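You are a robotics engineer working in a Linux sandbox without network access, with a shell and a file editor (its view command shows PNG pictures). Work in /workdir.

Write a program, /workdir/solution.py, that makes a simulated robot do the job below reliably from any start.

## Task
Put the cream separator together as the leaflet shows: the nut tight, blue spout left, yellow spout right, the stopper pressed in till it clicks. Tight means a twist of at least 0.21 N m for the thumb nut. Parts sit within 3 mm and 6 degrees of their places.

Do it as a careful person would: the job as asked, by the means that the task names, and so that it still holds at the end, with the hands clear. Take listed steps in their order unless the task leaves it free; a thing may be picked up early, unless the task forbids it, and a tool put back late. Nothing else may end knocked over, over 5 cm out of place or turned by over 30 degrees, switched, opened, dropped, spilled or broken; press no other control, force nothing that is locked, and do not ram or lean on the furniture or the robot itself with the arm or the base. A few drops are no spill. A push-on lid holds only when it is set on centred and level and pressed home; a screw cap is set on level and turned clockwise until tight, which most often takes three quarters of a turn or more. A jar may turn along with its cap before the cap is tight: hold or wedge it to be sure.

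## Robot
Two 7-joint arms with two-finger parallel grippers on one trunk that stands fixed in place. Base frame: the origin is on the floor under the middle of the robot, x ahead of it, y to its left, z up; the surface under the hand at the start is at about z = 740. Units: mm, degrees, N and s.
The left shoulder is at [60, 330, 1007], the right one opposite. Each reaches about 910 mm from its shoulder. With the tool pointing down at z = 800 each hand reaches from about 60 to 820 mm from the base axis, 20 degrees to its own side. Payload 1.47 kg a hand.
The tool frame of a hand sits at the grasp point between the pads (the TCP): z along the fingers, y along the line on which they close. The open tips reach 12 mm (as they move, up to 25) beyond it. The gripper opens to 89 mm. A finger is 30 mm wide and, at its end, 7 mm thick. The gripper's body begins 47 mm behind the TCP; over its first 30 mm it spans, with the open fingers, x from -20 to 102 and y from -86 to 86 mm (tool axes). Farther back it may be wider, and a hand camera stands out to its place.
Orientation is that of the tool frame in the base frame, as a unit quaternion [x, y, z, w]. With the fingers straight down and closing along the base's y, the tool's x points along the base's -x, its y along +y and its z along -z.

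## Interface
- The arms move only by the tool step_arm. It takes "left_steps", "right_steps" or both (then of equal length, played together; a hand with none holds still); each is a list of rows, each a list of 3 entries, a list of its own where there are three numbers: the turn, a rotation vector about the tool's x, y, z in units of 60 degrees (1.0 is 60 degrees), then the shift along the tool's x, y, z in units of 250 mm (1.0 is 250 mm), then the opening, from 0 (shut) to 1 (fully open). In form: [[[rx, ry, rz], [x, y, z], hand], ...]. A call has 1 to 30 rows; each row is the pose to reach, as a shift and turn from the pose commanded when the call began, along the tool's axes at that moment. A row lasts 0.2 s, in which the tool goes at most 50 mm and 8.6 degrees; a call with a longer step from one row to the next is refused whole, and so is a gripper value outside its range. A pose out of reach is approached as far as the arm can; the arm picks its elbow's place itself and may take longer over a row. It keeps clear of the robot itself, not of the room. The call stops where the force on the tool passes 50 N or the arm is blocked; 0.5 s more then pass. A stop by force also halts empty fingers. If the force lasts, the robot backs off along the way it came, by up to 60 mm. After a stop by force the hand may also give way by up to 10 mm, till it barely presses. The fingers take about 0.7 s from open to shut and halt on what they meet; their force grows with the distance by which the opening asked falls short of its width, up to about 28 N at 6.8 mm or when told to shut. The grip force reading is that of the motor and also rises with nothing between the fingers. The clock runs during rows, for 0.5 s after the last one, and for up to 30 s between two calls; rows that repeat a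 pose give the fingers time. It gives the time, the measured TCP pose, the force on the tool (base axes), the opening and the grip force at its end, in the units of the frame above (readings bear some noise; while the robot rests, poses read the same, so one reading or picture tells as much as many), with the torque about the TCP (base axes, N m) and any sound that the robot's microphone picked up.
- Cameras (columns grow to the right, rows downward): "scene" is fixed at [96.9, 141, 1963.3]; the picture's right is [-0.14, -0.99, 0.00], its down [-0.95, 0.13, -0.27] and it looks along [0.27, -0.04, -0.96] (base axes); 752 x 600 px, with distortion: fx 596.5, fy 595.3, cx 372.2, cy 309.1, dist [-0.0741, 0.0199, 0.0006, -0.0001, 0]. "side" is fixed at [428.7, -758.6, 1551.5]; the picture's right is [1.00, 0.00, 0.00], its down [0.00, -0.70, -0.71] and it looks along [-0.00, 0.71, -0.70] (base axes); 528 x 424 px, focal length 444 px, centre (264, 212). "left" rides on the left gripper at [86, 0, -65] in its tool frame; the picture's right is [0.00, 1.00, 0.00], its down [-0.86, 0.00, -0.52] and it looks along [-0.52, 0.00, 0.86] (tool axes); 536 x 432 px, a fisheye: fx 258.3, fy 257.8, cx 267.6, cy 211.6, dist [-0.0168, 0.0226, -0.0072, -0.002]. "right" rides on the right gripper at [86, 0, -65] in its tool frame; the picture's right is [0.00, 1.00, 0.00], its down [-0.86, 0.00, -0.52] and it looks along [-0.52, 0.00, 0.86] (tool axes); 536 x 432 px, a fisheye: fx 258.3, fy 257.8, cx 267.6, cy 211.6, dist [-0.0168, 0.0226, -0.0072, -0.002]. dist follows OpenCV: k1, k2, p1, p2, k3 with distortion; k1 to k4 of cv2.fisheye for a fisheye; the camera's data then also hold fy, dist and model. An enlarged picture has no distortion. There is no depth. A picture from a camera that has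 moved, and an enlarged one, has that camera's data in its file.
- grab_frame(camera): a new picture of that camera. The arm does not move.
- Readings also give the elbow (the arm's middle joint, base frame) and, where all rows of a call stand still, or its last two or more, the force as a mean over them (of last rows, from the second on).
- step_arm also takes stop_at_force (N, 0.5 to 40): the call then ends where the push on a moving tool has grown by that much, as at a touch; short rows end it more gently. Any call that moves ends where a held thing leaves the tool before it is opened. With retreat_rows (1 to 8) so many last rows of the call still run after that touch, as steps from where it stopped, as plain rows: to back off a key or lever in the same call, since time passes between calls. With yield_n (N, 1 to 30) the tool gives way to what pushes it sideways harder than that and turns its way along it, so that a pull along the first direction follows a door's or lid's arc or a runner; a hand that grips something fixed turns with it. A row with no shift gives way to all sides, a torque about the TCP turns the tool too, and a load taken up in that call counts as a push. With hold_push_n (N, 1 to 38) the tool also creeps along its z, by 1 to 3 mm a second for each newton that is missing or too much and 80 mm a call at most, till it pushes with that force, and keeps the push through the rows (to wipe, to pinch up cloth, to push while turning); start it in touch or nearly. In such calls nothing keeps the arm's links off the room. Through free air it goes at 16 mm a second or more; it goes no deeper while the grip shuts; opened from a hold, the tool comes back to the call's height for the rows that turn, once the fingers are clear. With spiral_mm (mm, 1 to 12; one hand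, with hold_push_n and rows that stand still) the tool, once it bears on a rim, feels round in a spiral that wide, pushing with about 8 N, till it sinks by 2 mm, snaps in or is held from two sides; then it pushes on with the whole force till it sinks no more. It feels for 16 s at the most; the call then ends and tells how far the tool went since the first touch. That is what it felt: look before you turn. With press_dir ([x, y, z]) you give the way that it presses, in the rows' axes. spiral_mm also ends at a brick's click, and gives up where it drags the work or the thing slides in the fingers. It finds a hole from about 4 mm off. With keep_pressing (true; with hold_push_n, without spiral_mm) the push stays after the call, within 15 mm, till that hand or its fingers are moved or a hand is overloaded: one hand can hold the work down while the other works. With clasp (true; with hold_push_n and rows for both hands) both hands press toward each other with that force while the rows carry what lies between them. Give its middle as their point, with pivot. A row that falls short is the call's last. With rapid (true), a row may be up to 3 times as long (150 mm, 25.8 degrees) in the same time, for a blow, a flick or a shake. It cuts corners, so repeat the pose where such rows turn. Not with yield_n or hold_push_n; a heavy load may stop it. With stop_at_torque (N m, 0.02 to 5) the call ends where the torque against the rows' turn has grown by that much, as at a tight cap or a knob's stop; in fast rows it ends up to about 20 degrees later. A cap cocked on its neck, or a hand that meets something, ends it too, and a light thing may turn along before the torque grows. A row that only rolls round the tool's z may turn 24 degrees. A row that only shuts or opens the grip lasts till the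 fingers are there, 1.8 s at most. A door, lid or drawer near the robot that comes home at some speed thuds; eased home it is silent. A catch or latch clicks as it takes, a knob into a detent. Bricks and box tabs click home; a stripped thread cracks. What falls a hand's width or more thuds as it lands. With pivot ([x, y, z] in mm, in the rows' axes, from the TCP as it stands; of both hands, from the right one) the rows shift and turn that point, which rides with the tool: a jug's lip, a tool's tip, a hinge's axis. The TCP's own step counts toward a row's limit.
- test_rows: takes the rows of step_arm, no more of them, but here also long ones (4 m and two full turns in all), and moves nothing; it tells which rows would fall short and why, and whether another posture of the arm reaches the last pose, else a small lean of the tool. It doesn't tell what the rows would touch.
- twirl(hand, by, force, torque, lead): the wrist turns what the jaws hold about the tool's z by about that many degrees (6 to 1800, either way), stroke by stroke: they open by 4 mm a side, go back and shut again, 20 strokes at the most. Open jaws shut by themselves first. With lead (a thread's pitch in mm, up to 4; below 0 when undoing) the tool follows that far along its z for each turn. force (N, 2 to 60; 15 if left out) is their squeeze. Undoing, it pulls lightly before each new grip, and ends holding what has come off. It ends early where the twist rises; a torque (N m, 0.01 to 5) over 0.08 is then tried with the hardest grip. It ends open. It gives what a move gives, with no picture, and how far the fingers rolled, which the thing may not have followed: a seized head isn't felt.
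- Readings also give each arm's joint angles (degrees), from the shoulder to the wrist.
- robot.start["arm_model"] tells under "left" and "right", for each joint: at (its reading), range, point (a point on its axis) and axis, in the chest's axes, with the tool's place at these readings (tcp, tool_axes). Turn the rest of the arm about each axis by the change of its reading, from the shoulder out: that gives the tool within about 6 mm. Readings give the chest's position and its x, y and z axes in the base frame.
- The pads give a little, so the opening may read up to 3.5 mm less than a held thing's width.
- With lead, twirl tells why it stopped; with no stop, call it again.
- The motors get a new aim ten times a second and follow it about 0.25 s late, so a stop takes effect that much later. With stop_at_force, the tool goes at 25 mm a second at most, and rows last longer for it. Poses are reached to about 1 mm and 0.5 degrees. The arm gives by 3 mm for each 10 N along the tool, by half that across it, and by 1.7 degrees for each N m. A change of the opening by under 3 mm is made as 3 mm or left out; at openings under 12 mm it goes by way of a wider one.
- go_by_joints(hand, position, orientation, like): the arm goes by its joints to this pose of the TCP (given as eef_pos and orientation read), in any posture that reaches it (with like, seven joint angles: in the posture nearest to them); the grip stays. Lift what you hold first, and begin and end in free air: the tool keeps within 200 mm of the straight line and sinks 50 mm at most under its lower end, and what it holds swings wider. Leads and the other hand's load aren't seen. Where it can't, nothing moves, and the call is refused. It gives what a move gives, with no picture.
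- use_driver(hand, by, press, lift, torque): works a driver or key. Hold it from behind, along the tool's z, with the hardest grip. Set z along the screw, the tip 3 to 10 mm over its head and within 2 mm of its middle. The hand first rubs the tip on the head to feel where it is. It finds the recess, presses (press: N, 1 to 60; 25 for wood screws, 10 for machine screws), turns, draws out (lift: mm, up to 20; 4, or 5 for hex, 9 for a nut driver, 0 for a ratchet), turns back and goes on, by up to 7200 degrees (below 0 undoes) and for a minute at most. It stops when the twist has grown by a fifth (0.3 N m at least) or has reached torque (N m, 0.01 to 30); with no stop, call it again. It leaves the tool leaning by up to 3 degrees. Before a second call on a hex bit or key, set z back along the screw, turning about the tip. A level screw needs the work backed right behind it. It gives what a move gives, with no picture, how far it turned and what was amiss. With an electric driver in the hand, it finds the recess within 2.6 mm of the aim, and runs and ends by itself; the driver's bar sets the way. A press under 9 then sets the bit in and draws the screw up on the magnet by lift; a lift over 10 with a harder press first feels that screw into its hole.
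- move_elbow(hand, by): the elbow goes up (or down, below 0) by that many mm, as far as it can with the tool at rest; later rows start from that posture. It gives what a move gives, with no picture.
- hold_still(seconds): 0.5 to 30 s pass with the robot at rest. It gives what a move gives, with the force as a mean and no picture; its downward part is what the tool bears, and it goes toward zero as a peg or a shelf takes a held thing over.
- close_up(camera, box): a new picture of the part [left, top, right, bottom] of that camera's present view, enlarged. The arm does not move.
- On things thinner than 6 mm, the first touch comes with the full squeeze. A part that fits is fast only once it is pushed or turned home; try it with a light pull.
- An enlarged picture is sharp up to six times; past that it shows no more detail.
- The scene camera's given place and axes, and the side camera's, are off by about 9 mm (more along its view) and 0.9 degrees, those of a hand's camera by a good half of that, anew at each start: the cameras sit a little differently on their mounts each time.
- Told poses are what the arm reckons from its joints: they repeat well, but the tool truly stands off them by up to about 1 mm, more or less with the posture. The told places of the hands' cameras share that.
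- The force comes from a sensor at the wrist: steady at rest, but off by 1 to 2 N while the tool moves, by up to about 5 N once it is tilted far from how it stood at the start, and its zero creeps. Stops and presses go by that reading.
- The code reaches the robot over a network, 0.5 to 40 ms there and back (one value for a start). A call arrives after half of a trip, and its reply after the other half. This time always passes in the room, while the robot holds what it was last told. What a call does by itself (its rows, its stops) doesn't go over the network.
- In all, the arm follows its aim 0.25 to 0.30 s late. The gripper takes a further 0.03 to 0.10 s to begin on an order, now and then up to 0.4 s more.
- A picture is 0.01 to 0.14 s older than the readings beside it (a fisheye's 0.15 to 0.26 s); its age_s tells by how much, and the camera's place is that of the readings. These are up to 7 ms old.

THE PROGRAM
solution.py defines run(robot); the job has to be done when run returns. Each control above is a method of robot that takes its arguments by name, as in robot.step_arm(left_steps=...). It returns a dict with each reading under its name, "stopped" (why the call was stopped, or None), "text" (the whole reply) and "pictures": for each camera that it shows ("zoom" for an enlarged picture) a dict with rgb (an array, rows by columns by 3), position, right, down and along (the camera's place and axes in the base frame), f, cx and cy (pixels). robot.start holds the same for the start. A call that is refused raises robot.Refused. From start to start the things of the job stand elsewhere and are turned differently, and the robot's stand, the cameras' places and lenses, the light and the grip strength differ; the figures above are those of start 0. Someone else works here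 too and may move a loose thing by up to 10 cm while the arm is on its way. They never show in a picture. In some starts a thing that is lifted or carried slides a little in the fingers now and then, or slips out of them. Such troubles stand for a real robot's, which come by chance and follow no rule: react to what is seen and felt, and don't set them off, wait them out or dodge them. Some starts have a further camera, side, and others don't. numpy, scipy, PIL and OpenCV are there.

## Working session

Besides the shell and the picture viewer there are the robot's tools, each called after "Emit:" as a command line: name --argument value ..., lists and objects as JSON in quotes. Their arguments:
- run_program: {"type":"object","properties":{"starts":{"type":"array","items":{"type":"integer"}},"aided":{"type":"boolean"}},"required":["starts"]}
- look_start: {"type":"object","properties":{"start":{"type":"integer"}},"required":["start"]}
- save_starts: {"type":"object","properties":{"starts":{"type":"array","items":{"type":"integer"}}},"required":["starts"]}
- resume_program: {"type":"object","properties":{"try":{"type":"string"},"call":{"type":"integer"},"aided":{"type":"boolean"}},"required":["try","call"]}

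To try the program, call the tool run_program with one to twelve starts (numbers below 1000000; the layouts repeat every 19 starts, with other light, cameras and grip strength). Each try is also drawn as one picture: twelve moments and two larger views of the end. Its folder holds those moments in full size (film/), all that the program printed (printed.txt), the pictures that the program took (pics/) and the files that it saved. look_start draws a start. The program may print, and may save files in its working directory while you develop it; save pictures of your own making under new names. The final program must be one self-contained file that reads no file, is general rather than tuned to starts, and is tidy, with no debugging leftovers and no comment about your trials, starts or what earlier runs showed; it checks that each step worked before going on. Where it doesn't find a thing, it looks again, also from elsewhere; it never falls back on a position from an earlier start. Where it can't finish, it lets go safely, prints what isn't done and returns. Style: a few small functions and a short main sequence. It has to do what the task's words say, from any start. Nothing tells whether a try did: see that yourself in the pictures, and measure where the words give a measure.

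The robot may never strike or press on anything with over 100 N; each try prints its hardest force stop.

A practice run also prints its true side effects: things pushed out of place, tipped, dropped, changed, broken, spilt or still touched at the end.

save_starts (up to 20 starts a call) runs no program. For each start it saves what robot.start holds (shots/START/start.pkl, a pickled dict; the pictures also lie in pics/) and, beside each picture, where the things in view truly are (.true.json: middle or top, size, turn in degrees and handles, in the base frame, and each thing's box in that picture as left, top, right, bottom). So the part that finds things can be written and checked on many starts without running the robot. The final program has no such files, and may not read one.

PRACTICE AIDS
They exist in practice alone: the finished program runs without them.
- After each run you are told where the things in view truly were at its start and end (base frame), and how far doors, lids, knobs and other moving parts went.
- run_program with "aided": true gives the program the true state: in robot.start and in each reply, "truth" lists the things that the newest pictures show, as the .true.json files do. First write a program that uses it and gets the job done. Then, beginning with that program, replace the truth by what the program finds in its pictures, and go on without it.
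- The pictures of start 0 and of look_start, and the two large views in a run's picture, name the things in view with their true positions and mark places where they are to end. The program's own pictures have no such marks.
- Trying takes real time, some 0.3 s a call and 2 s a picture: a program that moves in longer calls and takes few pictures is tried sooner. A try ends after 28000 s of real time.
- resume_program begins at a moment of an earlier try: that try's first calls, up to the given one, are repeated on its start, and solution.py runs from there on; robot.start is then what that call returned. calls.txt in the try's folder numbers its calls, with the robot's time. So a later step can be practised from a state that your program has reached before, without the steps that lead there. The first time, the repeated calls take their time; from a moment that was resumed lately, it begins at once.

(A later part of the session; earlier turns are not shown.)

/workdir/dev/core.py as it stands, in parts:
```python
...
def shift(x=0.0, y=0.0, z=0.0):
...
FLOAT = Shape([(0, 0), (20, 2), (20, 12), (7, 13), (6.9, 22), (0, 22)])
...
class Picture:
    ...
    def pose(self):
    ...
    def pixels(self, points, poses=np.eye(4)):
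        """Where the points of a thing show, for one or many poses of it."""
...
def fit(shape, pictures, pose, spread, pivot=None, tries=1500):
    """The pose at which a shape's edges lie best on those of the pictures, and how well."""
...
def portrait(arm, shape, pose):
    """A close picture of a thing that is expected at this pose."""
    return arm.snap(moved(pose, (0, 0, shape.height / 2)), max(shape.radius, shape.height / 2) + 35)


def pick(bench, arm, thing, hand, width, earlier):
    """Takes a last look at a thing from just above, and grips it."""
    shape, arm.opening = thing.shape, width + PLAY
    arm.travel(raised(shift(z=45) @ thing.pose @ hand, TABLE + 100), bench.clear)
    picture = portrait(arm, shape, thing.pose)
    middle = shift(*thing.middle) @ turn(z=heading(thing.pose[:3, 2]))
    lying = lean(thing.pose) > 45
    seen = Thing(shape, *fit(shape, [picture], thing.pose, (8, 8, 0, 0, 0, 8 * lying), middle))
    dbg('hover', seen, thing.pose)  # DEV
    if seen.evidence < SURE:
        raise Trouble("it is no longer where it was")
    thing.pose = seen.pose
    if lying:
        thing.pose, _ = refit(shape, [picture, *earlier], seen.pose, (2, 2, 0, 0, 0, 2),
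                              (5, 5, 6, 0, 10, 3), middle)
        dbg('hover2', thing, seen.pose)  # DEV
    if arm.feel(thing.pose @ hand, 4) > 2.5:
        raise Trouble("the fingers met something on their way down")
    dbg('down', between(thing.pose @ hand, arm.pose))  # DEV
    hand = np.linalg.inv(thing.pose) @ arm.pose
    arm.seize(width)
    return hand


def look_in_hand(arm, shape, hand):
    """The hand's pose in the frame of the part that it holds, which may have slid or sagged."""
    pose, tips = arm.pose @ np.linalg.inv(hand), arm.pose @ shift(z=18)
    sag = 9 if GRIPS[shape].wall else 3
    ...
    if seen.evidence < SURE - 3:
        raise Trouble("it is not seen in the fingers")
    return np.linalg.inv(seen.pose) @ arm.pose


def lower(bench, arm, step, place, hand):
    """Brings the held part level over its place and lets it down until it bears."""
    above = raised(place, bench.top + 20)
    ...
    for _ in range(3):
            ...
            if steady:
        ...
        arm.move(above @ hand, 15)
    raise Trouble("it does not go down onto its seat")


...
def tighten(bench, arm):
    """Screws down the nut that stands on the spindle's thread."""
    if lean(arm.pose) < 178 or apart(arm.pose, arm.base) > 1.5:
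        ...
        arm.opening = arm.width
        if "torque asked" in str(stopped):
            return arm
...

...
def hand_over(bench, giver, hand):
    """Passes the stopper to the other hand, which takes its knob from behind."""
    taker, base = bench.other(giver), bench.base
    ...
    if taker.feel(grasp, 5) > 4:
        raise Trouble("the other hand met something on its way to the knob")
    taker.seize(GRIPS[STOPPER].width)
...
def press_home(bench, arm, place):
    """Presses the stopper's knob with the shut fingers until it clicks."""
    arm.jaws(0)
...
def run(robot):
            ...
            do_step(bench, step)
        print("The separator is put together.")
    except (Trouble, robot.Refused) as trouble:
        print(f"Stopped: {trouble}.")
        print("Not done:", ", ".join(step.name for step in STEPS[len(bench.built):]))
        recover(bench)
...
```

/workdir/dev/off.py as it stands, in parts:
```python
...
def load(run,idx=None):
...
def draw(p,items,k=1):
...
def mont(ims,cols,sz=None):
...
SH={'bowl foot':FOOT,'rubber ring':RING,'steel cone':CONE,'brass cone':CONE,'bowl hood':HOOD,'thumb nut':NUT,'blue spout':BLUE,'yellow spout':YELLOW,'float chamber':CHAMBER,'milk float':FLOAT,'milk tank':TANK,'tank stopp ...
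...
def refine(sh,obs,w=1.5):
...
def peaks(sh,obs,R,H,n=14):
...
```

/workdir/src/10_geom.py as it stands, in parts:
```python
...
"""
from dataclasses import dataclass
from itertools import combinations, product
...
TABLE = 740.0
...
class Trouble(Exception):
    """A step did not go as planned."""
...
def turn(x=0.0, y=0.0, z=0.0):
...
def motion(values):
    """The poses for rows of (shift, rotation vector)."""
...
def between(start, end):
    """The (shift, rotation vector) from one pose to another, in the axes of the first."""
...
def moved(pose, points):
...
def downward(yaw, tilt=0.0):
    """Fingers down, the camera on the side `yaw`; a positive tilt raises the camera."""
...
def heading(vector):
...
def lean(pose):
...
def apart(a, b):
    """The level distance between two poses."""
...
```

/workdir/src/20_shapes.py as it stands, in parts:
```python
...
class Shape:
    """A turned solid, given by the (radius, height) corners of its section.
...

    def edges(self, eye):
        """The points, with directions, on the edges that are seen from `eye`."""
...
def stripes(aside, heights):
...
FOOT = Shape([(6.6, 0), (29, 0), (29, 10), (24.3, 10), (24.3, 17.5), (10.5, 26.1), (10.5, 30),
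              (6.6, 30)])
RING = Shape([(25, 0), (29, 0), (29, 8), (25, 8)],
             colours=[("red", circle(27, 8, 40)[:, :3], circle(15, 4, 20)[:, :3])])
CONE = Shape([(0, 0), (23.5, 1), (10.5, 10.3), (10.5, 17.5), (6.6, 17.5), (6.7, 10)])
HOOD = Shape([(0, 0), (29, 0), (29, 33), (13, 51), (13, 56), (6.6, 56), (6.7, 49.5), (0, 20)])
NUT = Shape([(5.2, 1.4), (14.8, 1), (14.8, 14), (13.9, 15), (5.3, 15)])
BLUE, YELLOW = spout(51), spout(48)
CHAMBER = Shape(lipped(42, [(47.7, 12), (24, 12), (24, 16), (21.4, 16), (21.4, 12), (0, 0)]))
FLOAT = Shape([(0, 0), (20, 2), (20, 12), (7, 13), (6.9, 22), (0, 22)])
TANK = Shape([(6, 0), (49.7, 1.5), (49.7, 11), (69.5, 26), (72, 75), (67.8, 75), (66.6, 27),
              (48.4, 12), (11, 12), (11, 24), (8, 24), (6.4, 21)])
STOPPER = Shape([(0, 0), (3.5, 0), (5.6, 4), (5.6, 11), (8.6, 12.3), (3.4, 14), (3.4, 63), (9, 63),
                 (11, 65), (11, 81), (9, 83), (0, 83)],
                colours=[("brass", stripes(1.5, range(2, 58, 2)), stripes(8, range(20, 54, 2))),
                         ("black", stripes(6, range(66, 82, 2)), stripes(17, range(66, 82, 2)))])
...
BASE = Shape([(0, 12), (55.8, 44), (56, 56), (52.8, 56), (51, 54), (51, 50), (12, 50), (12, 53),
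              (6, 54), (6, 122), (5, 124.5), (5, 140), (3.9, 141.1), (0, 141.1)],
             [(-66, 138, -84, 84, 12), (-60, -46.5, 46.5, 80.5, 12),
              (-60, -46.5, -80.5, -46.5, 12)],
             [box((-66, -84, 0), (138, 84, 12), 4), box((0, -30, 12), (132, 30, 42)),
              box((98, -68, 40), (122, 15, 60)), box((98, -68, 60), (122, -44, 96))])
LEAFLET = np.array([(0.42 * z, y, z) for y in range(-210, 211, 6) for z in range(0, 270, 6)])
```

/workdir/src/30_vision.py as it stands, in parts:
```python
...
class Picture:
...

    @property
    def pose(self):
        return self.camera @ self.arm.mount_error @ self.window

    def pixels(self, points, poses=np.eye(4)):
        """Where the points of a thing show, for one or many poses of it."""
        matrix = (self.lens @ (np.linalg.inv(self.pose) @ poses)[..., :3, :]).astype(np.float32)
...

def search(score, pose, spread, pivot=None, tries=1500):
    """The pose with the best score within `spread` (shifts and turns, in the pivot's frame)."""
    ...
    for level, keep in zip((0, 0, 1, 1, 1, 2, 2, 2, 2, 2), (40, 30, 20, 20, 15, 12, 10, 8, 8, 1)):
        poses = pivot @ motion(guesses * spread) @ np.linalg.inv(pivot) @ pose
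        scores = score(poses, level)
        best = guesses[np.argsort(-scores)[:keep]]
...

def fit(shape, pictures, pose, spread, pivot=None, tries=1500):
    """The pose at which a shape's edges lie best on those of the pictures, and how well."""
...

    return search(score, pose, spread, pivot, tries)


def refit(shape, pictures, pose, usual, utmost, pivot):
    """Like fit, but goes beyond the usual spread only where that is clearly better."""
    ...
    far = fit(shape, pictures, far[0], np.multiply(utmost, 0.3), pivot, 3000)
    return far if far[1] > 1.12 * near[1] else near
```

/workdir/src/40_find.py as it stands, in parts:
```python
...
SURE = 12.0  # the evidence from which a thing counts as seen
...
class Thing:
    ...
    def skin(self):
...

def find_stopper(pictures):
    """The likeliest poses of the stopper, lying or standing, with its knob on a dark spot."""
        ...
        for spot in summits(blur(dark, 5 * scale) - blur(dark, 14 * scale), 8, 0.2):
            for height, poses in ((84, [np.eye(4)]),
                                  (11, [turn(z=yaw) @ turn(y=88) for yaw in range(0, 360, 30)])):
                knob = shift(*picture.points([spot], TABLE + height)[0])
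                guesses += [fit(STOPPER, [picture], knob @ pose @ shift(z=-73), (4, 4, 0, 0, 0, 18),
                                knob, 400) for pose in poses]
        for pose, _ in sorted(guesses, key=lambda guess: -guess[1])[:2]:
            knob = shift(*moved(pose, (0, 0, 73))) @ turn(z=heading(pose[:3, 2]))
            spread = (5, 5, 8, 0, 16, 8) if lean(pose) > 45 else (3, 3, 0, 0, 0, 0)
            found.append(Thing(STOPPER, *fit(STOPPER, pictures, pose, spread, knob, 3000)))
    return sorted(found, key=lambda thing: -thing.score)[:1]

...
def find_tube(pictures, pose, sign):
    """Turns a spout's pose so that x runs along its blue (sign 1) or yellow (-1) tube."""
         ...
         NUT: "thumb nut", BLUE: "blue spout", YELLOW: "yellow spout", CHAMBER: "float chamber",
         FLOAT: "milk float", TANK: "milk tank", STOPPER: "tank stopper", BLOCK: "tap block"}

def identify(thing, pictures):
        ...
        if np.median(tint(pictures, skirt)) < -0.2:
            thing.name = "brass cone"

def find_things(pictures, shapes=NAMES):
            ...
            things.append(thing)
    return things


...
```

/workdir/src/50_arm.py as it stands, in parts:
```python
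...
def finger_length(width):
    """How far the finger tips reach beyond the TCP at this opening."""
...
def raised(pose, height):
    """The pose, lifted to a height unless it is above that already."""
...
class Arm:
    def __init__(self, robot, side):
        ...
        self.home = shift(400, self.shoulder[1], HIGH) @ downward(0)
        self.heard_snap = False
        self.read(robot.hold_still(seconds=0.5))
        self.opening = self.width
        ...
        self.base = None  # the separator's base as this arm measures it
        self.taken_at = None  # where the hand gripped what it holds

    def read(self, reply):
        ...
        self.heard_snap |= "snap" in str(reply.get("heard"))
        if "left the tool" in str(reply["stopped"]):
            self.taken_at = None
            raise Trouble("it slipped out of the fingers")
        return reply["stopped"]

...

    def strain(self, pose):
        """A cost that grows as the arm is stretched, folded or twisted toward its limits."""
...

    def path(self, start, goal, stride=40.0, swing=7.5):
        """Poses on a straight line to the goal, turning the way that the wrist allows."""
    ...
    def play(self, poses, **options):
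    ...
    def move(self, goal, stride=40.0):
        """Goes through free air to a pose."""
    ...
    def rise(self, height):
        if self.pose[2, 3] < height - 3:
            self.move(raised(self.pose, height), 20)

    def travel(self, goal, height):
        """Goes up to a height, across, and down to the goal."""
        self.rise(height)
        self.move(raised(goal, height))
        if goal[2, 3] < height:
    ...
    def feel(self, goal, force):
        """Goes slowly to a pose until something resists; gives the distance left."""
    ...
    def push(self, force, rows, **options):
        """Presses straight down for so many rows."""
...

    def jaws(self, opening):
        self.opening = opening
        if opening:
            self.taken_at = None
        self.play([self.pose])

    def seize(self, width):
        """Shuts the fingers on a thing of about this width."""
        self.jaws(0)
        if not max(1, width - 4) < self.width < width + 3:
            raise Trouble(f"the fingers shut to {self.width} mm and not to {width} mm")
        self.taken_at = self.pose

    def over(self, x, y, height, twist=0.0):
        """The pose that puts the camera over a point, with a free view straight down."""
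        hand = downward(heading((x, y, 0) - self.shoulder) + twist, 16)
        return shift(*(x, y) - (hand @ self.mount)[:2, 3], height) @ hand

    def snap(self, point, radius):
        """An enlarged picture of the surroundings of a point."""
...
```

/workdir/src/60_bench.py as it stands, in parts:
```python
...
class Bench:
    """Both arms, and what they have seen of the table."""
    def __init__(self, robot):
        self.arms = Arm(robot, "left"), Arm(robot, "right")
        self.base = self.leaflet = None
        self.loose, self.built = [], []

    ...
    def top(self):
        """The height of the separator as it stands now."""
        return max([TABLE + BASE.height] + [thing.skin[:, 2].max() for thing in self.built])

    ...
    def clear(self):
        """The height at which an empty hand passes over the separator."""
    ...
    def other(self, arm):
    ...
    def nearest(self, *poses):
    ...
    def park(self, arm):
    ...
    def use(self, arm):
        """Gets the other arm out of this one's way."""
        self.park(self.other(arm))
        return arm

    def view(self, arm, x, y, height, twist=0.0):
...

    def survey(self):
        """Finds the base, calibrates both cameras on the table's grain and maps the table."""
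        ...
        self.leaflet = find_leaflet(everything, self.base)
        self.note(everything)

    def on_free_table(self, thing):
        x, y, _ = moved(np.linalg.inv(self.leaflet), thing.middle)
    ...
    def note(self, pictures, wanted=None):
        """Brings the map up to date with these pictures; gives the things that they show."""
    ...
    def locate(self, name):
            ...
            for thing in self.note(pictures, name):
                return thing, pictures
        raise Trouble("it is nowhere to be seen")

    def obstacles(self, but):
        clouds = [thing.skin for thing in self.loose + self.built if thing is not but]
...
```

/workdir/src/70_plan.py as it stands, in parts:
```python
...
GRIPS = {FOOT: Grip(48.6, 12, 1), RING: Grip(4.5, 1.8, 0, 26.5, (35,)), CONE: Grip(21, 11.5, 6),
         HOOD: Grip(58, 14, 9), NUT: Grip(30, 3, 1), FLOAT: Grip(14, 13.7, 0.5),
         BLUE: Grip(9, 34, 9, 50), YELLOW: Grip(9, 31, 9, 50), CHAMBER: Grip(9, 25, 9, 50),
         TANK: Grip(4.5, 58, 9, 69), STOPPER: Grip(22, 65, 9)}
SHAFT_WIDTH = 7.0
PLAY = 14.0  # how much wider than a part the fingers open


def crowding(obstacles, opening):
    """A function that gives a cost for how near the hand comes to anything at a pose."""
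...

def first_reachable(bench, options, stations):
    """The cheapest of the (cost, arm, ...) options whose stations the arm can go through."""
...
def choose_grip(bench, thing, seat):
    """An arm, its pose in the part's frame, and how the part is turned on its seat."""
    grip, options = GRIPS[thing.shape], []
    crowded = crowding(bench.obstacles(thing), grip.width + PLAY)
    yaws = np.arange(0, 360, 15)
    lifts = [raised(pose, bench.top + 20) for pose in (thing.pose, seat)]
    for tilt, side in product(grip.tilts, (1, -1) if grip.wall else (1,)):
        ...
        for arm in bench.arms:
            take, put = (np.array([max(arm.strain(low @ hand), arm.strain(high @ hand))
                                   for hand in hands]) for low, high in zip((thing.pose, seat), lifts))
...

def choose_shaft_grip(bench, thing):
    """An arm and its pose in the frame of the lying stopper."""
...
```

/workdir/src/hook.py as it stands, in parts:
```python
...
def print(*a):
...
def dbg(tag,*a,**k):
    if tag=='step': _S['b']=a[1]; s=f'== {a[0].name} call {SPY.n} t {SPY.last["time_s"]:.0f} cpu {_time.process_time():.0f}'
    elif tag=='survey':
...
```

```bash
cd /workdir/dev && cat > t4.py <<'E'
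from off import *
ims=[];obs=[]
for r,idx in (('015_start19',[64,65,66]),('015_start21',[66,67,69]),('015_start30',[64,65,66])):
  A,P=load(r,idx)
  for i in idx:
    p=P[i]; t=[t for t in p.truth if 'milk float' in t['name']][0]
    T=shift(*t['centre'])@shift(z=-11)
    T,s=fit(FLOAT,[p],T,(1.5,1.5,0,0,0,0)); obs.append((p,T))
    k=3; im=draw(p,[(FLOAT,T)],k); u,v=(p.pixels(np.array([[0,0,11]]),T)[0,0]*k).astype(int); w=int(28*k*p.lens[0,0]/np.linalg.norm(p.pose[:3,3]-T[:3,3]))
    ims.append(im[max(0,v-w):v+w,max(0,u-w):u+w])
print(peaks(FLOAT,obs,(4,23),(-2,25))); print(refine(FLOAT,obs,3))
mont(ims[:3]+ims[6:],3,420)
E
python t4.py
```

```text
(19.8,11.8):0.55 (20.0,2.2):0.41 (6.8,21.6):0.32 (7.0,13.0):0.25 (21.8,8.2):0.17 (21.2,6.2):0.16 (22.2,9.8):0.14 (16.4,18.2):0.10 (9.2,18.4):0.10 (8.2,15.8):0.10 (15.4,15.6):0.09 (22.8,3.2):0.09 (7.0,16.4):0.08 (9.8,19.8):0.07
(20,2)1.2>(19.9,2.0)1.4 (20,12)0.7>(19.8,11.8)1.0 (7,13)0.8>(7.0,13.0)0.8 (6.9,22)0.5>(6.4,21.9)0.7
```

View /workdir/dev/a.png

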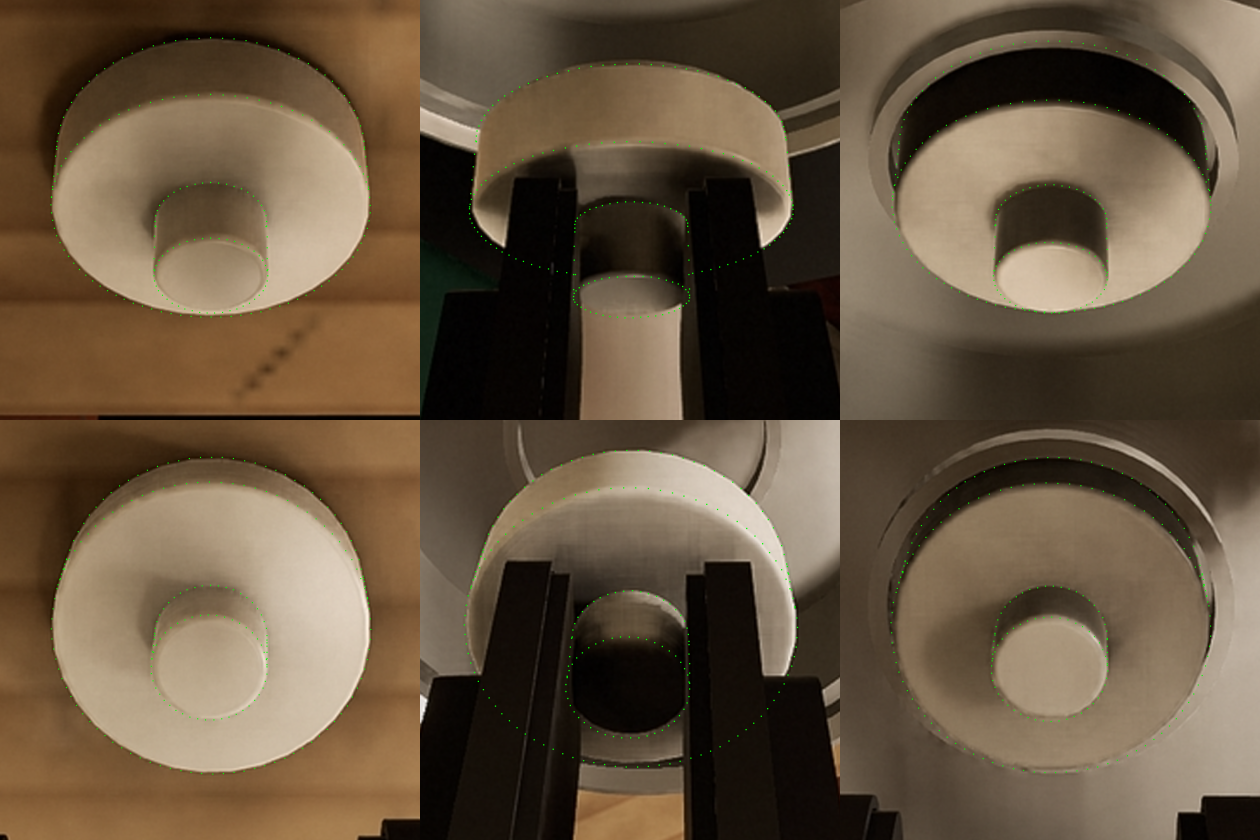

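```bash
cd /workdir/dev && cat > t5.py <<'E'
from off import *
from collections import defaultdict
O=defaultdict(list)
for r in sys.argv[1:]:
  A,P=load(r,range(16,72))
  for p in P:
    if p is None or not p.fits or 'stopper' in p.tag or 'held' in p.tag: continue
    n,T,T0=p.fits[-1]; sh=SH[n]
    T,s=fit(sh,[p],shift(*T[:2,3],T0[2,3]),(3,3,0,0,0,0),tries=500); O[n].append((p,T))
for n,obs in O.items(): print(n,len(obs),refine(SH[n],obs,.8))
E
python t5.py 015_start19 015_start21 015_start30
```

```text
bowl foot 6 (29,0)0.7>(29.0,0.1)0.7 (29,10)1.6>(29.1,10.1)1.6 (24.3,10)1.0>(24.4,10.2)1.0 (24.3,17.5)1.2>(24.3,17.5)1.2 (10.5,26.1)1.7>(10.5,26.1)1.7 (10.5,30)1.2>(10.5,30.1)1.2 (6.6,30)1.6>(6.6,30.0)1.6
rubber ring 6 (25,0)0.4>(25.0,0.4)0.4 (29,0)0.9>(28.8,0.8)1.0 (29,8)1.0>(29.0,7.8)1.0 (25,8)0.7>(25.0,7.7)0.7
steel cone 25 (23.5,1)1.3>(23.5,1.0)1.3 (10.5,10.3)1.8>(10.5,10.2)1.8 (10.5,17.5)1.2>(10.5,17.5)1.2 (6.6,17.5)1.3>(6.6,17.5)1.3 (6.7,10)0.7>(6.6,10.5)0.8
bowl hood 6 (29,0)0.7>(29.1,0.1)0.8 (29,33)1.6>(29.1,33.0)1.7 (13,51)1.9>(13.0,51.1)1.9 (13,56)1.3>(13.1,56.2)1.4 (6.6,56)1.6>(6.6,56.1)1.6 (6.7,49.5)0.5>(6.4,49.9)0.5
thumb nut 6 (5.2,1.4)0.4>(4.7,2.2)0.5 (14.8,1)0.1>(14.0,1.8)0.4 (14.8,14)0.7>(14.0,14.8)0.9 (13.9,15)1.0>(14.0,15.2)1.2 (5.3,15)1.7>(5.3,15.1)1.7
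blue spout 6 (49.7,1.5)0.6>(49.9,2.0)0.6 (49.7,44)0.4>(50.0,44.8)0.5 (54.1,44)0.6>(54.1,43.7)0.6 (54.1,51)0.8>(54.1,51.0)0.8 (52.7,51)0.6>(52.9,51.0)0.6 (51,48)0.6>(50.9,48.0)0.6 (51,45)0.3>(51.0,45.0)0.3 (47.7,45)0.9>(47.7,44.9)0.9 (47.7,3)0.4>(47.7,3.1)0.4 (35.5,3)0.4>(35.5,2.2)0.4 (35.5,18)0.3>(35.6,18.3)0.4 (33.6,18)1.0>(33.5,18.1)1.0 (33.6,0)0.3>(33.7,0.5)0.4
yellow spout 6 (49.7,1.5)0.4>(49.7,0.7)0.5 (49.7,41)0.2>(49.8,41.7)0.2 (54.1,41)0.3>(54.0,40.2)0.3 (54.1,48)0.7>(54.1,48.2)0.8 (52.7,48)0.5>(53.5,47.2)0.6 (51,45)0.5>(50.9,45.2)0.5 (51,42)0.3>(51.1,41.8)0.3 (47.7,42)0.9>(47.7,41.9)0.9 (47.7,3)0.5>(47.5,3.6)0.5 (35.5,3)0.5>(35.3,2.2)0.5 (35.5,18)0.5>(35.6,18.3)0.5 (33.6,18)1.1>(33.5,18.1)1.1 (33.6,0)0.3>(33.5,0.7)0.3
float chamber 6 (49.7,1.5)0.5>(50.0,2.1)0.6 (49.7,35)0.2>(49.7,35.7)0.7 (54.1,35)0.5>(54.0,34.2)0.6 (54.1,42)0.8>(54.1,42.2)0.8 (52.7,42)0.7>(52.9,41.8)0.7 (51,39)0.7>(50.8,39.1)0.7 (51,36)0.4>(51.0,35.9)0.4 (47.7,36)0.8>(47.6,36.0)0.8 (47.7,12)0.4>(47.6,12.3)0.4 (24,12)0.6>(24.2,12.4)0.6 (24,16)0.7>(24.0,16.3)0.7 (21.4,16)0.6>(21.4,16.1)0.6 (21.4,12)0.6>(21.3,12.1)0.6
milk float 6 (20,2)1.1>(19.9,2.1)1.3 (20,12)0.8>(19.8,11.8)1.2 (7,13)0.7>(7.0,13.1)0.7 (6.9,22)0.7>(6.9,21.7)0.7
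milk tank 5 (69.5,26)0.3>(68.9,26.8)0.9 (72,75)1.1>(72.1,75.0)1.1 (67.8,75)1.3>(67.8,74.8)1.3 (66.6,27)1.6>(66.6,27.3)1.7 (48.4,12)1.3>(48.6,11.9)1.3 (11,12)0.8>(10.8,11.2)0.8 (11,24)0.5>(11.2,23.9)0.6 (8,24)1.7>(7.7,24.1)1.8 (6.4,21)0.8>(7.2,21.8)0.8
```

```bash
cd /workdir && cat > dev/ed.py <<'E'
def sub(f,a,b):
    f='/workdir/src/'+f; s=open(f).read(); assert s.count(a)==1,(f,a,s.count(a)); open(f,'w').write(s.replace(a,b))
def cut(f,a,z,b):
    "replace from a up to (not including) z"
    f='/workdir/src/'+f; s=open(f).read(); assert s.count(a)==1,(f,a,s.count(a)); i=s.index(a); j=s.index(z,i+1) if z else len(s); open(f,'w').write(s[:i]+b+s[j:])
E
cd dev && python - <<'E'
from ed import *
sub('20_shapes.py','[(0, 0), (20, 2), (20, 12), (7, 13), (6.9, 22), (0, 22)]','[(0, 0), (19.9, 2), (19.7, 11.8), (7, 13), (6.8, 21.8), (0, 21.8)]')
sub('20_shapes.py','(13.9, 15), (5.3, 15)','(14, 15), (5.3, 15)')
cut('20_shapes.py','STOPPER = Shape(','BLOCK = ','''STOPPER = Shape([(0, 0), (3.5, 0), (4.7, 2.5), (4.7, 11.3), (8.6, 11.3), (8.6, 14.5), (2.8, 15),
                 (2.8, 60.8), (8.7, 60.8), (10.8, 63), (10.8, 80.6), (8.2, 82.7), (0, 82.7)],
                colours=[("brass", stripes(1.5, range(2, 56, 2)), stripes(8, range(20, 52, 2))),
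                         ("black", stripes(6, range(64, 81, 2)), stripes(17, range(64, 81, 2)))])
''')
sub('20_shapes.py','''    def edges(self, eye):''','''    def resting(self, poses, floor):
        """The poses, each moved up or down until the shape just touches the floor."""
        cosine, (radius, height) = poses[:, 2, 2:3], self.section.T
        lowest = (height * cosine - radius * np.sqrt(np.abs(1 - cosine ** 2))).min(axis=1)
        poses[:, 2, 3] = floor - lowest
        return poses

    def edges(self, eye):''')
sub('30_vision.py','''def search(score, pose, spread, pivot=None, tries=1500):''','''def search(score, pose, spread, pivot=None, tries=1500, settle=np.asarray):''')
sub('30_vision.py','''poses = pivot @ motion(guesses * spread) @ np.linalg.inv(pivot) @ pose
''','''poses = settle(pivot @ motion(guesses * spread) @ np.linalg.inv(pivot) @ pose)
''')
sub('30_vision.py','''def fit(shape, pictures, pose, spread, pivot=None, tries=1500):''','''def fit(shape, pictures, pose, spread, pivot=None, tries=1500, floor=None):''')
sub('30_vision.py','''    return search(score, pose, spread, pivot, tries)
''','''    return search(score, pose, spread, pivot, tries,
                  lambda poses: shape.resting(poses, floor) if floor else poses)
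''')
cut('30_vision.py','def refit(','    return far if','''def refit(shape, pictures, pose, usual, utmost, pivot=None, floor=None):
    """Like fit, but goes beyond the usual spread only where that is clearly better."""
    near = fit(shape, pictures, pose, usual, pivot, 2000, floor)
    far = fit(shape, pictures, pose, utmost, pivot, 8000, floor)
    far = fit(shape, pictures, far[0], np.multiply(utmost, 0.3), pivot, 3000, floor)
''')
cut('40_find.py','''            knob = shift(*moved(pose, (0, 0, 73)))''','''    return sorted(found''','''            found.append(refind(Thing(STOPPER, pose, 0), pictures, 5))
''')
sub('40_find.py','shift(z=-73)','shift(z=-72)')
sub('40_find.py','((84, [np.eye(4)])','((82.5, [np.eye(4)])')
sub('40_find.py','def find_stopper(','''def refind(thing, pictures, within):
    """The thing as the pictures show it, so near to where it stood or lay."""
    if not thing.lying:
        return Thing(thing.shape, *fit(thing.shape, pictures, thing.pose, (within, within, 0, 0, 0, 0)))
    pivot = shift(*thing.middle) @ turn(z=heading(thing.pose[:3, 2]))
    return Thing(thing.shape, *refit(thing.shape, pictures, thing.pose, (within, within, 0, 0, 0, 8),
                                     (within + 3, within + 3, 0, 0, 18, 10), pivot, TABLE))


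def find_stopper(''')
sub('40_find.py','''    @property
    def evidence(''','''    @property
    def lying(self):
        return lean(self.pose) > 45

    @property
    def evidence(''')
# arm
sub('50_arm.py','''        self.heard_snap = False
''','''        self.load = None  # the thing in the fingers
        self.grasp = None  # the hand's pose in that thing's frame
        self.taken_at = None  # the hand's pose for putting that thing back
        self.heard_snap = False
''')
sub('50_arm.py','''        self.taken_at = None  # where the hand gripped what it holds
''','')
cut('50_arm.py','''        if "left the tool" in''','''        return reply["stopped"]''','''        if self.load:
            self.load.pose = self.pose @ np.linalg.inv(self.grasp)
            if "left the tool" in str(reply["stopped"]) or self.width < 1:
                self.load.pose[2, 3], self.load = TABLE, None
                raise Trouble("it slipped out of the fingers")
''')
cut('50_arm.py','''    def strain(''','''    def path(''','''    def wrist(self, pose):
        inward = moved(np.linalg.inv(pose), self.shoulder)[:2]
        return moved(pose, (*76 * inward / np.linalg.norm(inward), -247))

    def span(self, pose):
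        return np.linalg.norm(self.wrist(pose) - self.shoulder)

    def forearm(self, pose):
        """Points along the forearm, which rises toward the elbow unless the arm is stretched."""
        elbow = (self.wrist(pose) + self.shoulder + (0, 0, max(0, 630 - self.span(pose)))) / 2
        return np.linspace(self.wrist(pose), elbow, 10)

    def strain(self, pose):
        """A cost that grows as the arm is stretched, folded or twisted toward its limits."""
        return (np.interp(self.span(pose), (130, 190, 260, 600, 635, 650), (60, 8, 0, 0, 4, 100))
                + np.interp(abs(self.twist(pose)), (0, 110, 150, 175), (0, 1, 6, 100)))

    def lifted(self, pose, height):
        """The pose at a height, leant toward the shoulder as far as the arm's reach demands."""
        if pose[2, 3] >= height:
            return pose
        across = np.cross(pose[:3, 3] - self.shoulder, (0, 0, 1))
        leant = [shift(*pose[:2, 3], height) @ turn(*angle * across / np.linalg.norm(across))
                 @ shift(*-pose[:3, 3]) @ pose for angle in range(0, 41, 2)]
        return min(leant, key=lambda option: max(635, self.span(option)))

''')
sub('50_arm.py','self.move(raised(self.pose, height), 20)','self.move(self.lifted(self.pose, height), 20)')
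sub('50_arm.py','self.move(raised(goal, height))','self.move(self.lifted(goal, height))')
cut('50_arm.py','    def jaws(','    def over(','''    def jaws(self, opening):
        self.opening, self.load = opening, None
        self.play([self.pose])

    def seize(self, thing, width):
        """Shuts the fingers on a thing of about this width."""
        self.grasp, self.taken_at = np.linalg.inv(thing.pose) @ self.pose, self.pose
        self.jaws(0)
        if not max(1, width - 4) < self.width < width + 3:
            raise Trouble(f"the fingers shut to {self.width} mm and not to {width} mm")
        self.load = thing

    def above(self, point, twist=0.0):
        """The pose with the fingers straight down at a point."""
        return shift(*point) @ downward(heading(point - self.shoulder) + twist)

''')
# bench
sub('60_bench.py','''        self.base = self.leaflet = None
''','''        self.active = self.base = self.leaflet = None
''')
sub('60_bench.py','''        return max([TABLE + BASE.height] + [thing.skin[:, 2].max() for thing in self.built])''',
'''        standing = set(self.built + self.loose) - {arm.load for arm in self.arms}
        return max([TABLE + BASE.height] + [thing.skin[:, 2].max() for thing in standing])''')
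sub('60_bench.py','''        self.park(self.other(arm))
''','''        self.park(self.other(arm))
        self.active = arm
''')
sub('60_bench.py','''                return thing, pictures
''','''                return thing
''')
cut('60_bench.py','    def obstacles(',None,'''    def obstacles(self, but, *further):
        clouds = [thing.skin for thing in [*self.loose, *self.built, *further] if thing is not but]
        tube = [but.skin[np.hypot(*but.shape.skin[:, :2].T) > but.shape.radius + 0.5]]
        return cKDTree(np.vstack(clouds + tube + [moved(self.base, BASE.skin),
                                                  moved(self.leaflet, LEAFLET)]))

    def open_spot(self, arm):
        """A point of the table beside the separator where there is room for this arm's load."""
        obstacles = self.obstacles(arm.load)
        spots = np.array(list(product((380, 440, 500), self.base[1, 3] + (-260, 260), [TABLE])))
        return min(spots, key=lambda spot: arm.strain(arm.above(spot + (0, 0, 250)))
                   + abs(spot[1]) / 10 - min(120, obstacles.query(spot)[0]))


''')
# plan
sub('70_plan.py','def first_reachable(','''def awkwardness(arm, obstacles, low, high):
    """A cost for the arm's going down from one pose to another among these obstacles."""
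    gap = obstacles.query(arm.forearm(low), distance_upper_bound=110)[0].min()
    return max(arm.strain(low), arm.strain(high)) + np.interp(gap, (60, 75, 110), (100, 15, 0))


def first_reachable(''')
sub('70_plan.py','''    grip, options = GRIPS[thing.shape], []
    crowded = crowding(bench.obstacles(thing), grip.width + PLAY)
''','''    grip, obstacles, options = GRIPS[thing.shape], bench.obstacles(thing), []
    crowded = crowding(obstacles, grip.width + PLAY)
''')
sub('70_plan.py','bench.top + 20','bench.top + HEADROOM')
sub('70_plan.py','''than a part the fingers open
''','''than a part the fingers open
HEADROOM = 30.0  # how far over the separator a part is carried
''')
sub('70_plan.py','max(arm.strain(low @ hand), arm.strain(high @ hand))','awkwardness(arm, obstacles, low @ hand, high @ hand)')
cut('70_plan.py','def choose_shaft_grip',None,'''def shaft_grips(bench, stopper, obstacles):
    """The (cost, arm, pose) of each way to take the lying stopper by its shaft."""
    crowded, to_tip = crowding(obstacles, SHAFT_WIDTH + PLAY), heading(-stopper.pose[:3, 2])
    for arm, along, about, tilt in product(bench.arms, (33, 38, 43), (0, 180), GRIPS[STOPPER].tilts):
        x, y, z = moved(stopper.pose, (0, 0, along))
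        z = max(z - 6, TABLE + 2 + 15 * abs(np.sin(np.radians(tilt))))
        hand = shift(x, y, z) @ downward(to_tip + about, tilt) @ shift(z=-finger_length(SHAFT_WIDTH))
        cost = crowded(hand) + awkwardness(arm, obstacles, hand, raised(hand, TABLE + 100))
        yield cost + abs(tilt) / 4 + about / 30 + (along - 33) / 5, arm, hand


def choose_shaft_grip(bench, stopper):
    """An arm and its pose in the frame of the lying stopper."""
    arm, hand = first_reachable(bench, shaft_grips(bench, stopper, bench.obstacles(stopper)),
                                lambda hand: [raised(hand, TABLE + 100), hand])
    dbg('plan', arm, hand)  # DEV
    return arm, np.linalg.inv(stopper.pose) @ hand


''')
E
cat > ../src/80_job.py <<'E'
# ----------------------------------------------------------------- the job

@dataclass
class Part:
    name: str
    shape: Shape
    seat: float  # the height of its underside over the table, once it is in place
    yaw: float = 0.0
    short: float = 0.0  # how far over its seat the hand leaves it

    def place(self, base):
        return base @ shift(z=self.seat) @ turn(z=self.yaw)


def portrait(arm, shape, pose):
    """A close picture of a thing that is expected at this pose."""
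    return arm.snap(moved(pose, (0, 0, shape.height / 2)), max(shape.radius, shape.height / 2) + 35)


def pick(bench, thing, arm, hand):
    """Takes a last look at a thing from just above, and grips it."""
    width = SHAFT_WIDTH if thing.lying else GRIPS[thing.shape].width
    arm.opening = width + PLAY
    arm.travel(raised(shift(z=45) @ thing.pose @ hand, TABLE + 100), bench.clear)
    seen = refind(thing, [portrait(arm, thing.shape, thing.pose)], 8)
    dbg('hover', seen, thing.pose)  # DEV
    if seen.evidence < SURE - 2:
        raise Trouble("it is no longer where it was")
    thing.pose = seen.pose
    if arm.feel(thing.pose @ hand, 4) > 2.5:
        raise Trouble("the fingers met something on their way down")
    arm.seize(thing, width)


def look_in_hand(arm):
    """Finds out how the hand holds its load, which may have slid or sagged."""
    shape, pose, tips = arm.load.shape, arm.load.pose, arm.pose @ shift(z=18)
    sag = 9 if GRIPS[shape].wall else 3
    seen = Thing(shape, *refit(shape, [portrait(arm, shape, pose)], pose, (3, 3, 0.7, 0, 0, 0),
                               (9, 3, 8, sag, 18, 0), tips))
    dbg('held', seen, pose, tips, w=arm.width)  # DEV
    if seen.evidence < SURE - 4 and shape is not STOPPER:  # the black fingers hide its black knob
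        raise Trouble("it is not seen in the fingers")
    arm.grasp = np.linalg.inv(seen.pose) @ arm.pose


def lower(bench, arm, part, place):
    """Brings the held part level over its place and lets it down until it bears."""
    above = raised(place, bench.top + HEADROOM)
    arm.travel(above @ arm.grasp, (above @ arm.grasp)[2, 3])
    for _ in range(3):
        for _ in range(3):
            look_in_hand(arm)
            steady = np.abs(between(arm.pose, above @ arm.grasp)).max() < 3
            arm.move(shift(z=(8 - HEADROOM) * steady) @ above @ arm.grasp, 15)
            if steady:
                break
        goal = raised(shift(z=part.short - 1) @ place @ arm.grasp, TABLE + BASE.height - 44)
        left = arm.feel(goal, 5)
        dbg('lower', arm.pose[:3, 3] - goal[:3, 3])  # DEV
        if left > 3.5 and part.shape is not RING:
            arm.push(8, 3, spiral_mm=3)
            left = arm.feel(goal, 7)
            dbg('spiral', arm.pose[:3, 3] - goal[:3, 3])  # DEV
        if left < 3.5 + 2 * (part.shape is RING):
            return
        arm.move(above @ arm.grasp, 15)
    raise Trouble("it does not go down onto its seat")


def let_go(bench, arm):
    arm.jaws(min(89, max(13, arm.width + 9)))
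    arm.rise(bench.clear)


def hand_over(bench, giver, seat):
    """Passes the stopper to the other hand, which takes its knob from behind."""
    taker, stopper, spot = bench.other(giver), giver.load, shift(*bench.open_spot(giver))
    azimuth, above = heading(seat[:3, 3] - taker.shoulder), raised(seat, bench.top + HEADROOM)
    tilt = min((0, 15), key=lambda t: taker.strain(above @ GRIPS[STOPPER].hand(azimuth, t)) + t / 3)
    offered = spot @ shift(z=260) @ turn(z=90 * giver.sign) @ turn(y=-45) @ shift(z=-34)
    giver.grasp = turn(z=180 - heading(giver.grasp[:3, 2])) @ giver.grasp
    side = 180 * (giver.grasp[2, 0] > 0)  # keeps the two cameras apart
    giver.travel(offered @ giver.grasp, bench.clear + 50)
    look_in_hand(giver)
    giver.move(offered @ giver.grasp)
    knob = shift(*(taker.base - giver.base)[:3, 3]) @ offered @ GRIPS[STOPPER].hand(side, tilt)
    taker.opening = 50
    taker.travel(knob @ shift(z=-45), bench.clear + 50)
    try:
        if taker.feel(knob, 5) > 4:
            raise Trouble("the other hand met something on its way to the knob")
        taker.seize(stopper, GRIPS[STOPPER].width)
        taker.grasp = turn(z=azimuth - side) @ taker.grasp
        taker.taken_at = spot @ taker.grasp
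        giver.jaws(35)
    finally:
        free = giver if taker.load else taker
        free.opening = 35
        free.move(free.pose @ shift(z=-70), 15)
        free.rise(bench.clear + 50)
    return bench.use(taker)


def inspect(bench, part, thing):
    """Whether a thing on the separator sits in its place; looks from more sides where in doubt."""
    arm, shape, pictures = bench.use(bench.active), part.shape, []
    place, limits = part.place(arm.base), np.array((2.5, 2.5, 3, 4.5)) * (4 if shape is RING else 1)
    height, arm.opening = max(bench.clear, place[2, 3] + shape.height + 65), 89
    for twist in (0, 80, -80):
        arm.travel(arm.lifted(arm.above(place[:3, 3], twist), height), height)
        pictures.append(portrait(arm, shape, place))
        thing.pose, thing.score = refit(shape, pictures, place, (3, 3, 0.5, 0, 0, 0),
                                        (8, 8, 10, 14, 14, 0))
        if shape in (BLUE, YELLOW):
            thing.pose, _ = find_tube(pictures, thing.pose, 1 if shape is BLUE else -1)
        dbg('inspect', thing, place)  # DEV
        _, _, high, _, _, turned = between(place, thing.pose)
        thing.score *= high > -6  # what lies so much lower is the cone beneath
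        misses = apart(thing.pose, place), high, lean(thing.pose), abs(turned)
        if thing.evidence > SURE - 2 and all(misses < limits):
            return True
    return False


def carry(bench, part, thing):
    """Takes a thing from where it is to its seat."""
    if thing.lying:
        arm, hand = choose_shaft_grip(bench, thing)
        pick(bench, thing, arm, hand)
        arm, spin = hand_over(bench, arm, part.place(bench.base)), np.eye(4)
    else:
        arm, hand, spin = choose_grip(bench, thing, part.place(bench.base))
        dbg('plan', arm, thing.pose @ hand, part.place(bench.base) @ spin @ hand)  # DEV
        pick(bench, thing, arm, hand)
    place = part.place(arm.base) @ spin
    if part.shape is STOPPER:  # aims between the tank's hole and the true middle
        place[:2, 3] = (place + bench.built[-1].pose)[:2, 3] / 2
    lower(bench, arm, part, place)
    let_go(bench, arm)


def put_on(bench, part):
    """Puts a part in its place, from the table or from where it sits askew."""
    thing = next((thing for thing in bench.loose
                  if thing.name == part.name and apart(thing.pose, bench.base) < 30), None)
    if not (thing and inspect(bench, part, thing)):
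        if not (thing and thing.evidence > SURE):
            thing = bench.locate(part.name)
        carry(bench, part, thing)
        if not inspect(bench, part, thing):
            raise Trouble("it does not sit in its place")
    bench.loose.remove(thing)
    bench.built.append(thing)


def tighten(bench, part):
    """Screws down the nut that stands on the spindle's thread."""
    arm, nut = bench.use(bench.nearest(bench.base)), bench.built[-1]
    hand = arm.above(np.r_[arm.base[:2, 3], (nut.pose @ GRIPS[NUT].hand(0, 0))[2, 3]])
    arm.opening = GRIPS[NUT].width + PLAY
    arm.travel(shift(z=20) @ hand, bench.clear)
    arm.feel(hand, 4)
    for _ in range(7):
        stopped = arm.read(arm.robot.twirl(hand=arm.side, by=1800, force=15, torque=0.3, lead=1.5))
        dbg('twirl', arm.pose[:3, 3] - arm.base[:3, 3], stopped)  # DEV
        if stopped:
            break
    let_go(bench, arm)
    if not (inspect(bench, part, nut) and "torque asked" in str(stopped)):
        raise Trouble("it is not tight on the hood")


def free_stopper(bench, tank):
    """Lays the stopper on open table if the tank, once it is on, would bar the way to it."""
    stopper = bench.locate("tank stopper")
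    obstacles = bench.obstacles(stopper, Thing(TANK, tank.place(bench.base), 0))
    dbg('cost', min(cost for cost, _, _ in shaft_grips(bench, stopper, obstacles)))  # DEV
    if stopper.lying and all(cost > 25 for cost, _, _ in shaft_grips(bench, stopper, obstacles)):
        arm, hand = choose_shaft_grip(bench, stopper)
        pick(bench, stopper, arm, hand)
        x, y, _ = bench.open_spot(arm)
        arm.taken_at = (shift(x, y, arm.pose[2, 3]) @ turn(z=-heading(arm.pose[:3, 0]))
                        @ shift(*-arm.pose[:3, 3]) @ arm.pose)
        set_down(bench, arm)


def press_home(bench, part):
    """Presses the stopper's knob with the shut fingers until it clicks."""
    arm, stopper = bench.use(bench.nearest(bench.base)), bench.built[-1]
    hand = arm.above(np.r_[stopper.pose[:2, 3], TABLE + part.seat + STOPPER.height + finger_length(0)])
    arm.opening = 0
    arm.travel(shift(z=12) @ hand, bench.clear)
    arm.feel(shift(z=-4) @ hand, 5)
    for force in (15, 26, 38):
        if not any(arm.heard_snap for arm in bench.arms):
            arm.push(force, 10)
            dbg('press', force, arm.pose[:3, 3] - hand[:3, 3], arm.heard_snap)  # DEV
    if not any(arm.heard_snap for arm in bench.arms):
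        arm.feel(shift(z=-13) @ hand, 40)
        dbg('press more', arm.pose[:3, 3] - hand[:3, 3], arm.heard_snap)  # DEV
    arm.rise(bench.clear)
    if not any(arm.heard_snap for arm in bench.arms):
        raise Trouble("it does not click")
    if not inspect(bench, part, stopper):
        raise Trouble("it does not sit in its place")


def set_down(bench, arm):
    """Puts the hand's load, if any, back on the table, and lifts the hand clear."""
    if arm.load:
        height = max(bench.clear, (raised(arm.load.pose, bench.top + HEADROOM) @ arm.grasp)[2, 3])
        bench.use(arm).travel(shift(z=25) @ arm.taken_at, height)
        arm.feel(arm.taken_at, 4)
    let_go(bench, arm)


def persist(bench, action, part):
    """Carries out an action, beginning anew where it goes wrong; tells whether it got done."""
    dbg('step', part, bench, action.__name__)  # DEV
    for _ in range(5):
        try:
            action(bench, part)
            return True
        except (Trouble, bench.arms[0].robot.Refused) as trouble:
            print(f"{action.__name__} ({part.name}): {trouble}")
        for arm in sorted(bench.arms, key=lambda arm: bool(arm.load)):
            with suppress(Trouble, arm.robot.Refused):
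                set_down(bench, arm)
    return False


JOB = [(Bench.survey, Part("base", BASE, 0)),
       (put_on, Part("bowl foot", FOOT, 54, short=8)),
       (put_on, Part("rubber ring", RING, 64, short=13)),
       *[(put_on, Part("steel cone", CONE, seat)) for seat in (75.5, 84.5, 93.5)],
       (put_on, Part("brass cone", CONE, 102.3)),
       (put_on, Part("bowl hood", HOOD, 72.5)),
       (put_on, Part("thumb nut", NUT, 137.5)),
       (tighten, Part("thumb nut", NUT, 128.5)),
       (put_on, Part("blue spout", BLUE, 50.3, yaw=90)),
       (put_on, Part("yellow spout", YELLOW, 95, yaw=-90)),
       (put_on, Part("float chamber", CHAMBER, 137)),
       (put_on, Part("milk float", FLOAT, 149)),
       (free_stopper, Part("milk tank", TANK, 173.3)),
       (put_on, Part("milk tank", TANK, 173.3)),
       (put_on, Part("tank stopper", STOPPER, 187)),
       (press_home, Part("tank stopper", STOPPER, 186.5))]


def run(robot):
    bench, left = Bench(robot), list(JOB)
    while left and persist(bench, *left[0]):
        left.pop(0)
    for arm in bench.arms:
        with suppress(Trouble, robot.Refused):
            bench.park(arm)
    print("Not done: " + ", ".join(f"{action.__name__} ({part.name})" for action, part in left)
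          if left else "The separator is put together.")
E
python - <<'E'
from ed import *
sub('10_geom.py','from dataclasses','from contextlib import suppress\nfrom dataclasses')
sub('60_bench.py','def survey(self):','def survey(self, _):')
sub('60_bench.py','''        self.note(everything)
''','''        self.note(everything)
        dbg('survey', self)  # DEV
''')
sub('hook.py',"s=f'== {a[0].name} call","s=f'== {a[2]} {a[0].name} call")
E
cat > sm.py <<'E'
"compact summary of dbg files: only unusual lines"
import sys,glob,re
for f in sorted(glob.glob(f'/workdir/runs/{sys.argv[1]}/dbg.txt')):
    s=int(re.search(r'start(\d+)',f)[1]); print('#',s,'L',s%19); head=None; prev=''
    for l in open(f).read().splitlines():
        if l.startswith('=='): head=re.sub(r' t \d+ cpu.*|put_on ','',l); prev=''; continue
        odd=not re.match(r'survey| (plan|hover|held|lower|inspect|twirl|press \d|cost)|.*snap None|!! The sep',l)
        m=re.search(r'err\[(.*?)\] lean(\d+)/(\d+)',l)
        if m:
            e=list(map(float,m[1].split())); k=2 if 'ring' in head else 1
            odd|=max(abs(e[0]),abs(e[1]))>2*k or abs(e[2])>3*k or abs(int(m[2])-int(m[3]))>5*k
        odd|=l.startswith(' inspect') and prev.startswith(' inspect')
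        odd|=l.startswith(' cost') and float(l.split()[1])>25
        if odd:
            if head and head[0]=='=': print(head); head=' '+head
            if l.startswith(' inspect') and prev.startswith(' inspect') and not podd: print(prev)
            print(l.replace('-0.0','0').replace(' 0.0',' 0')[:170])
        prev=l; podd=odd
E
../src/mk.sh
```

```text
1233 solution.py
```

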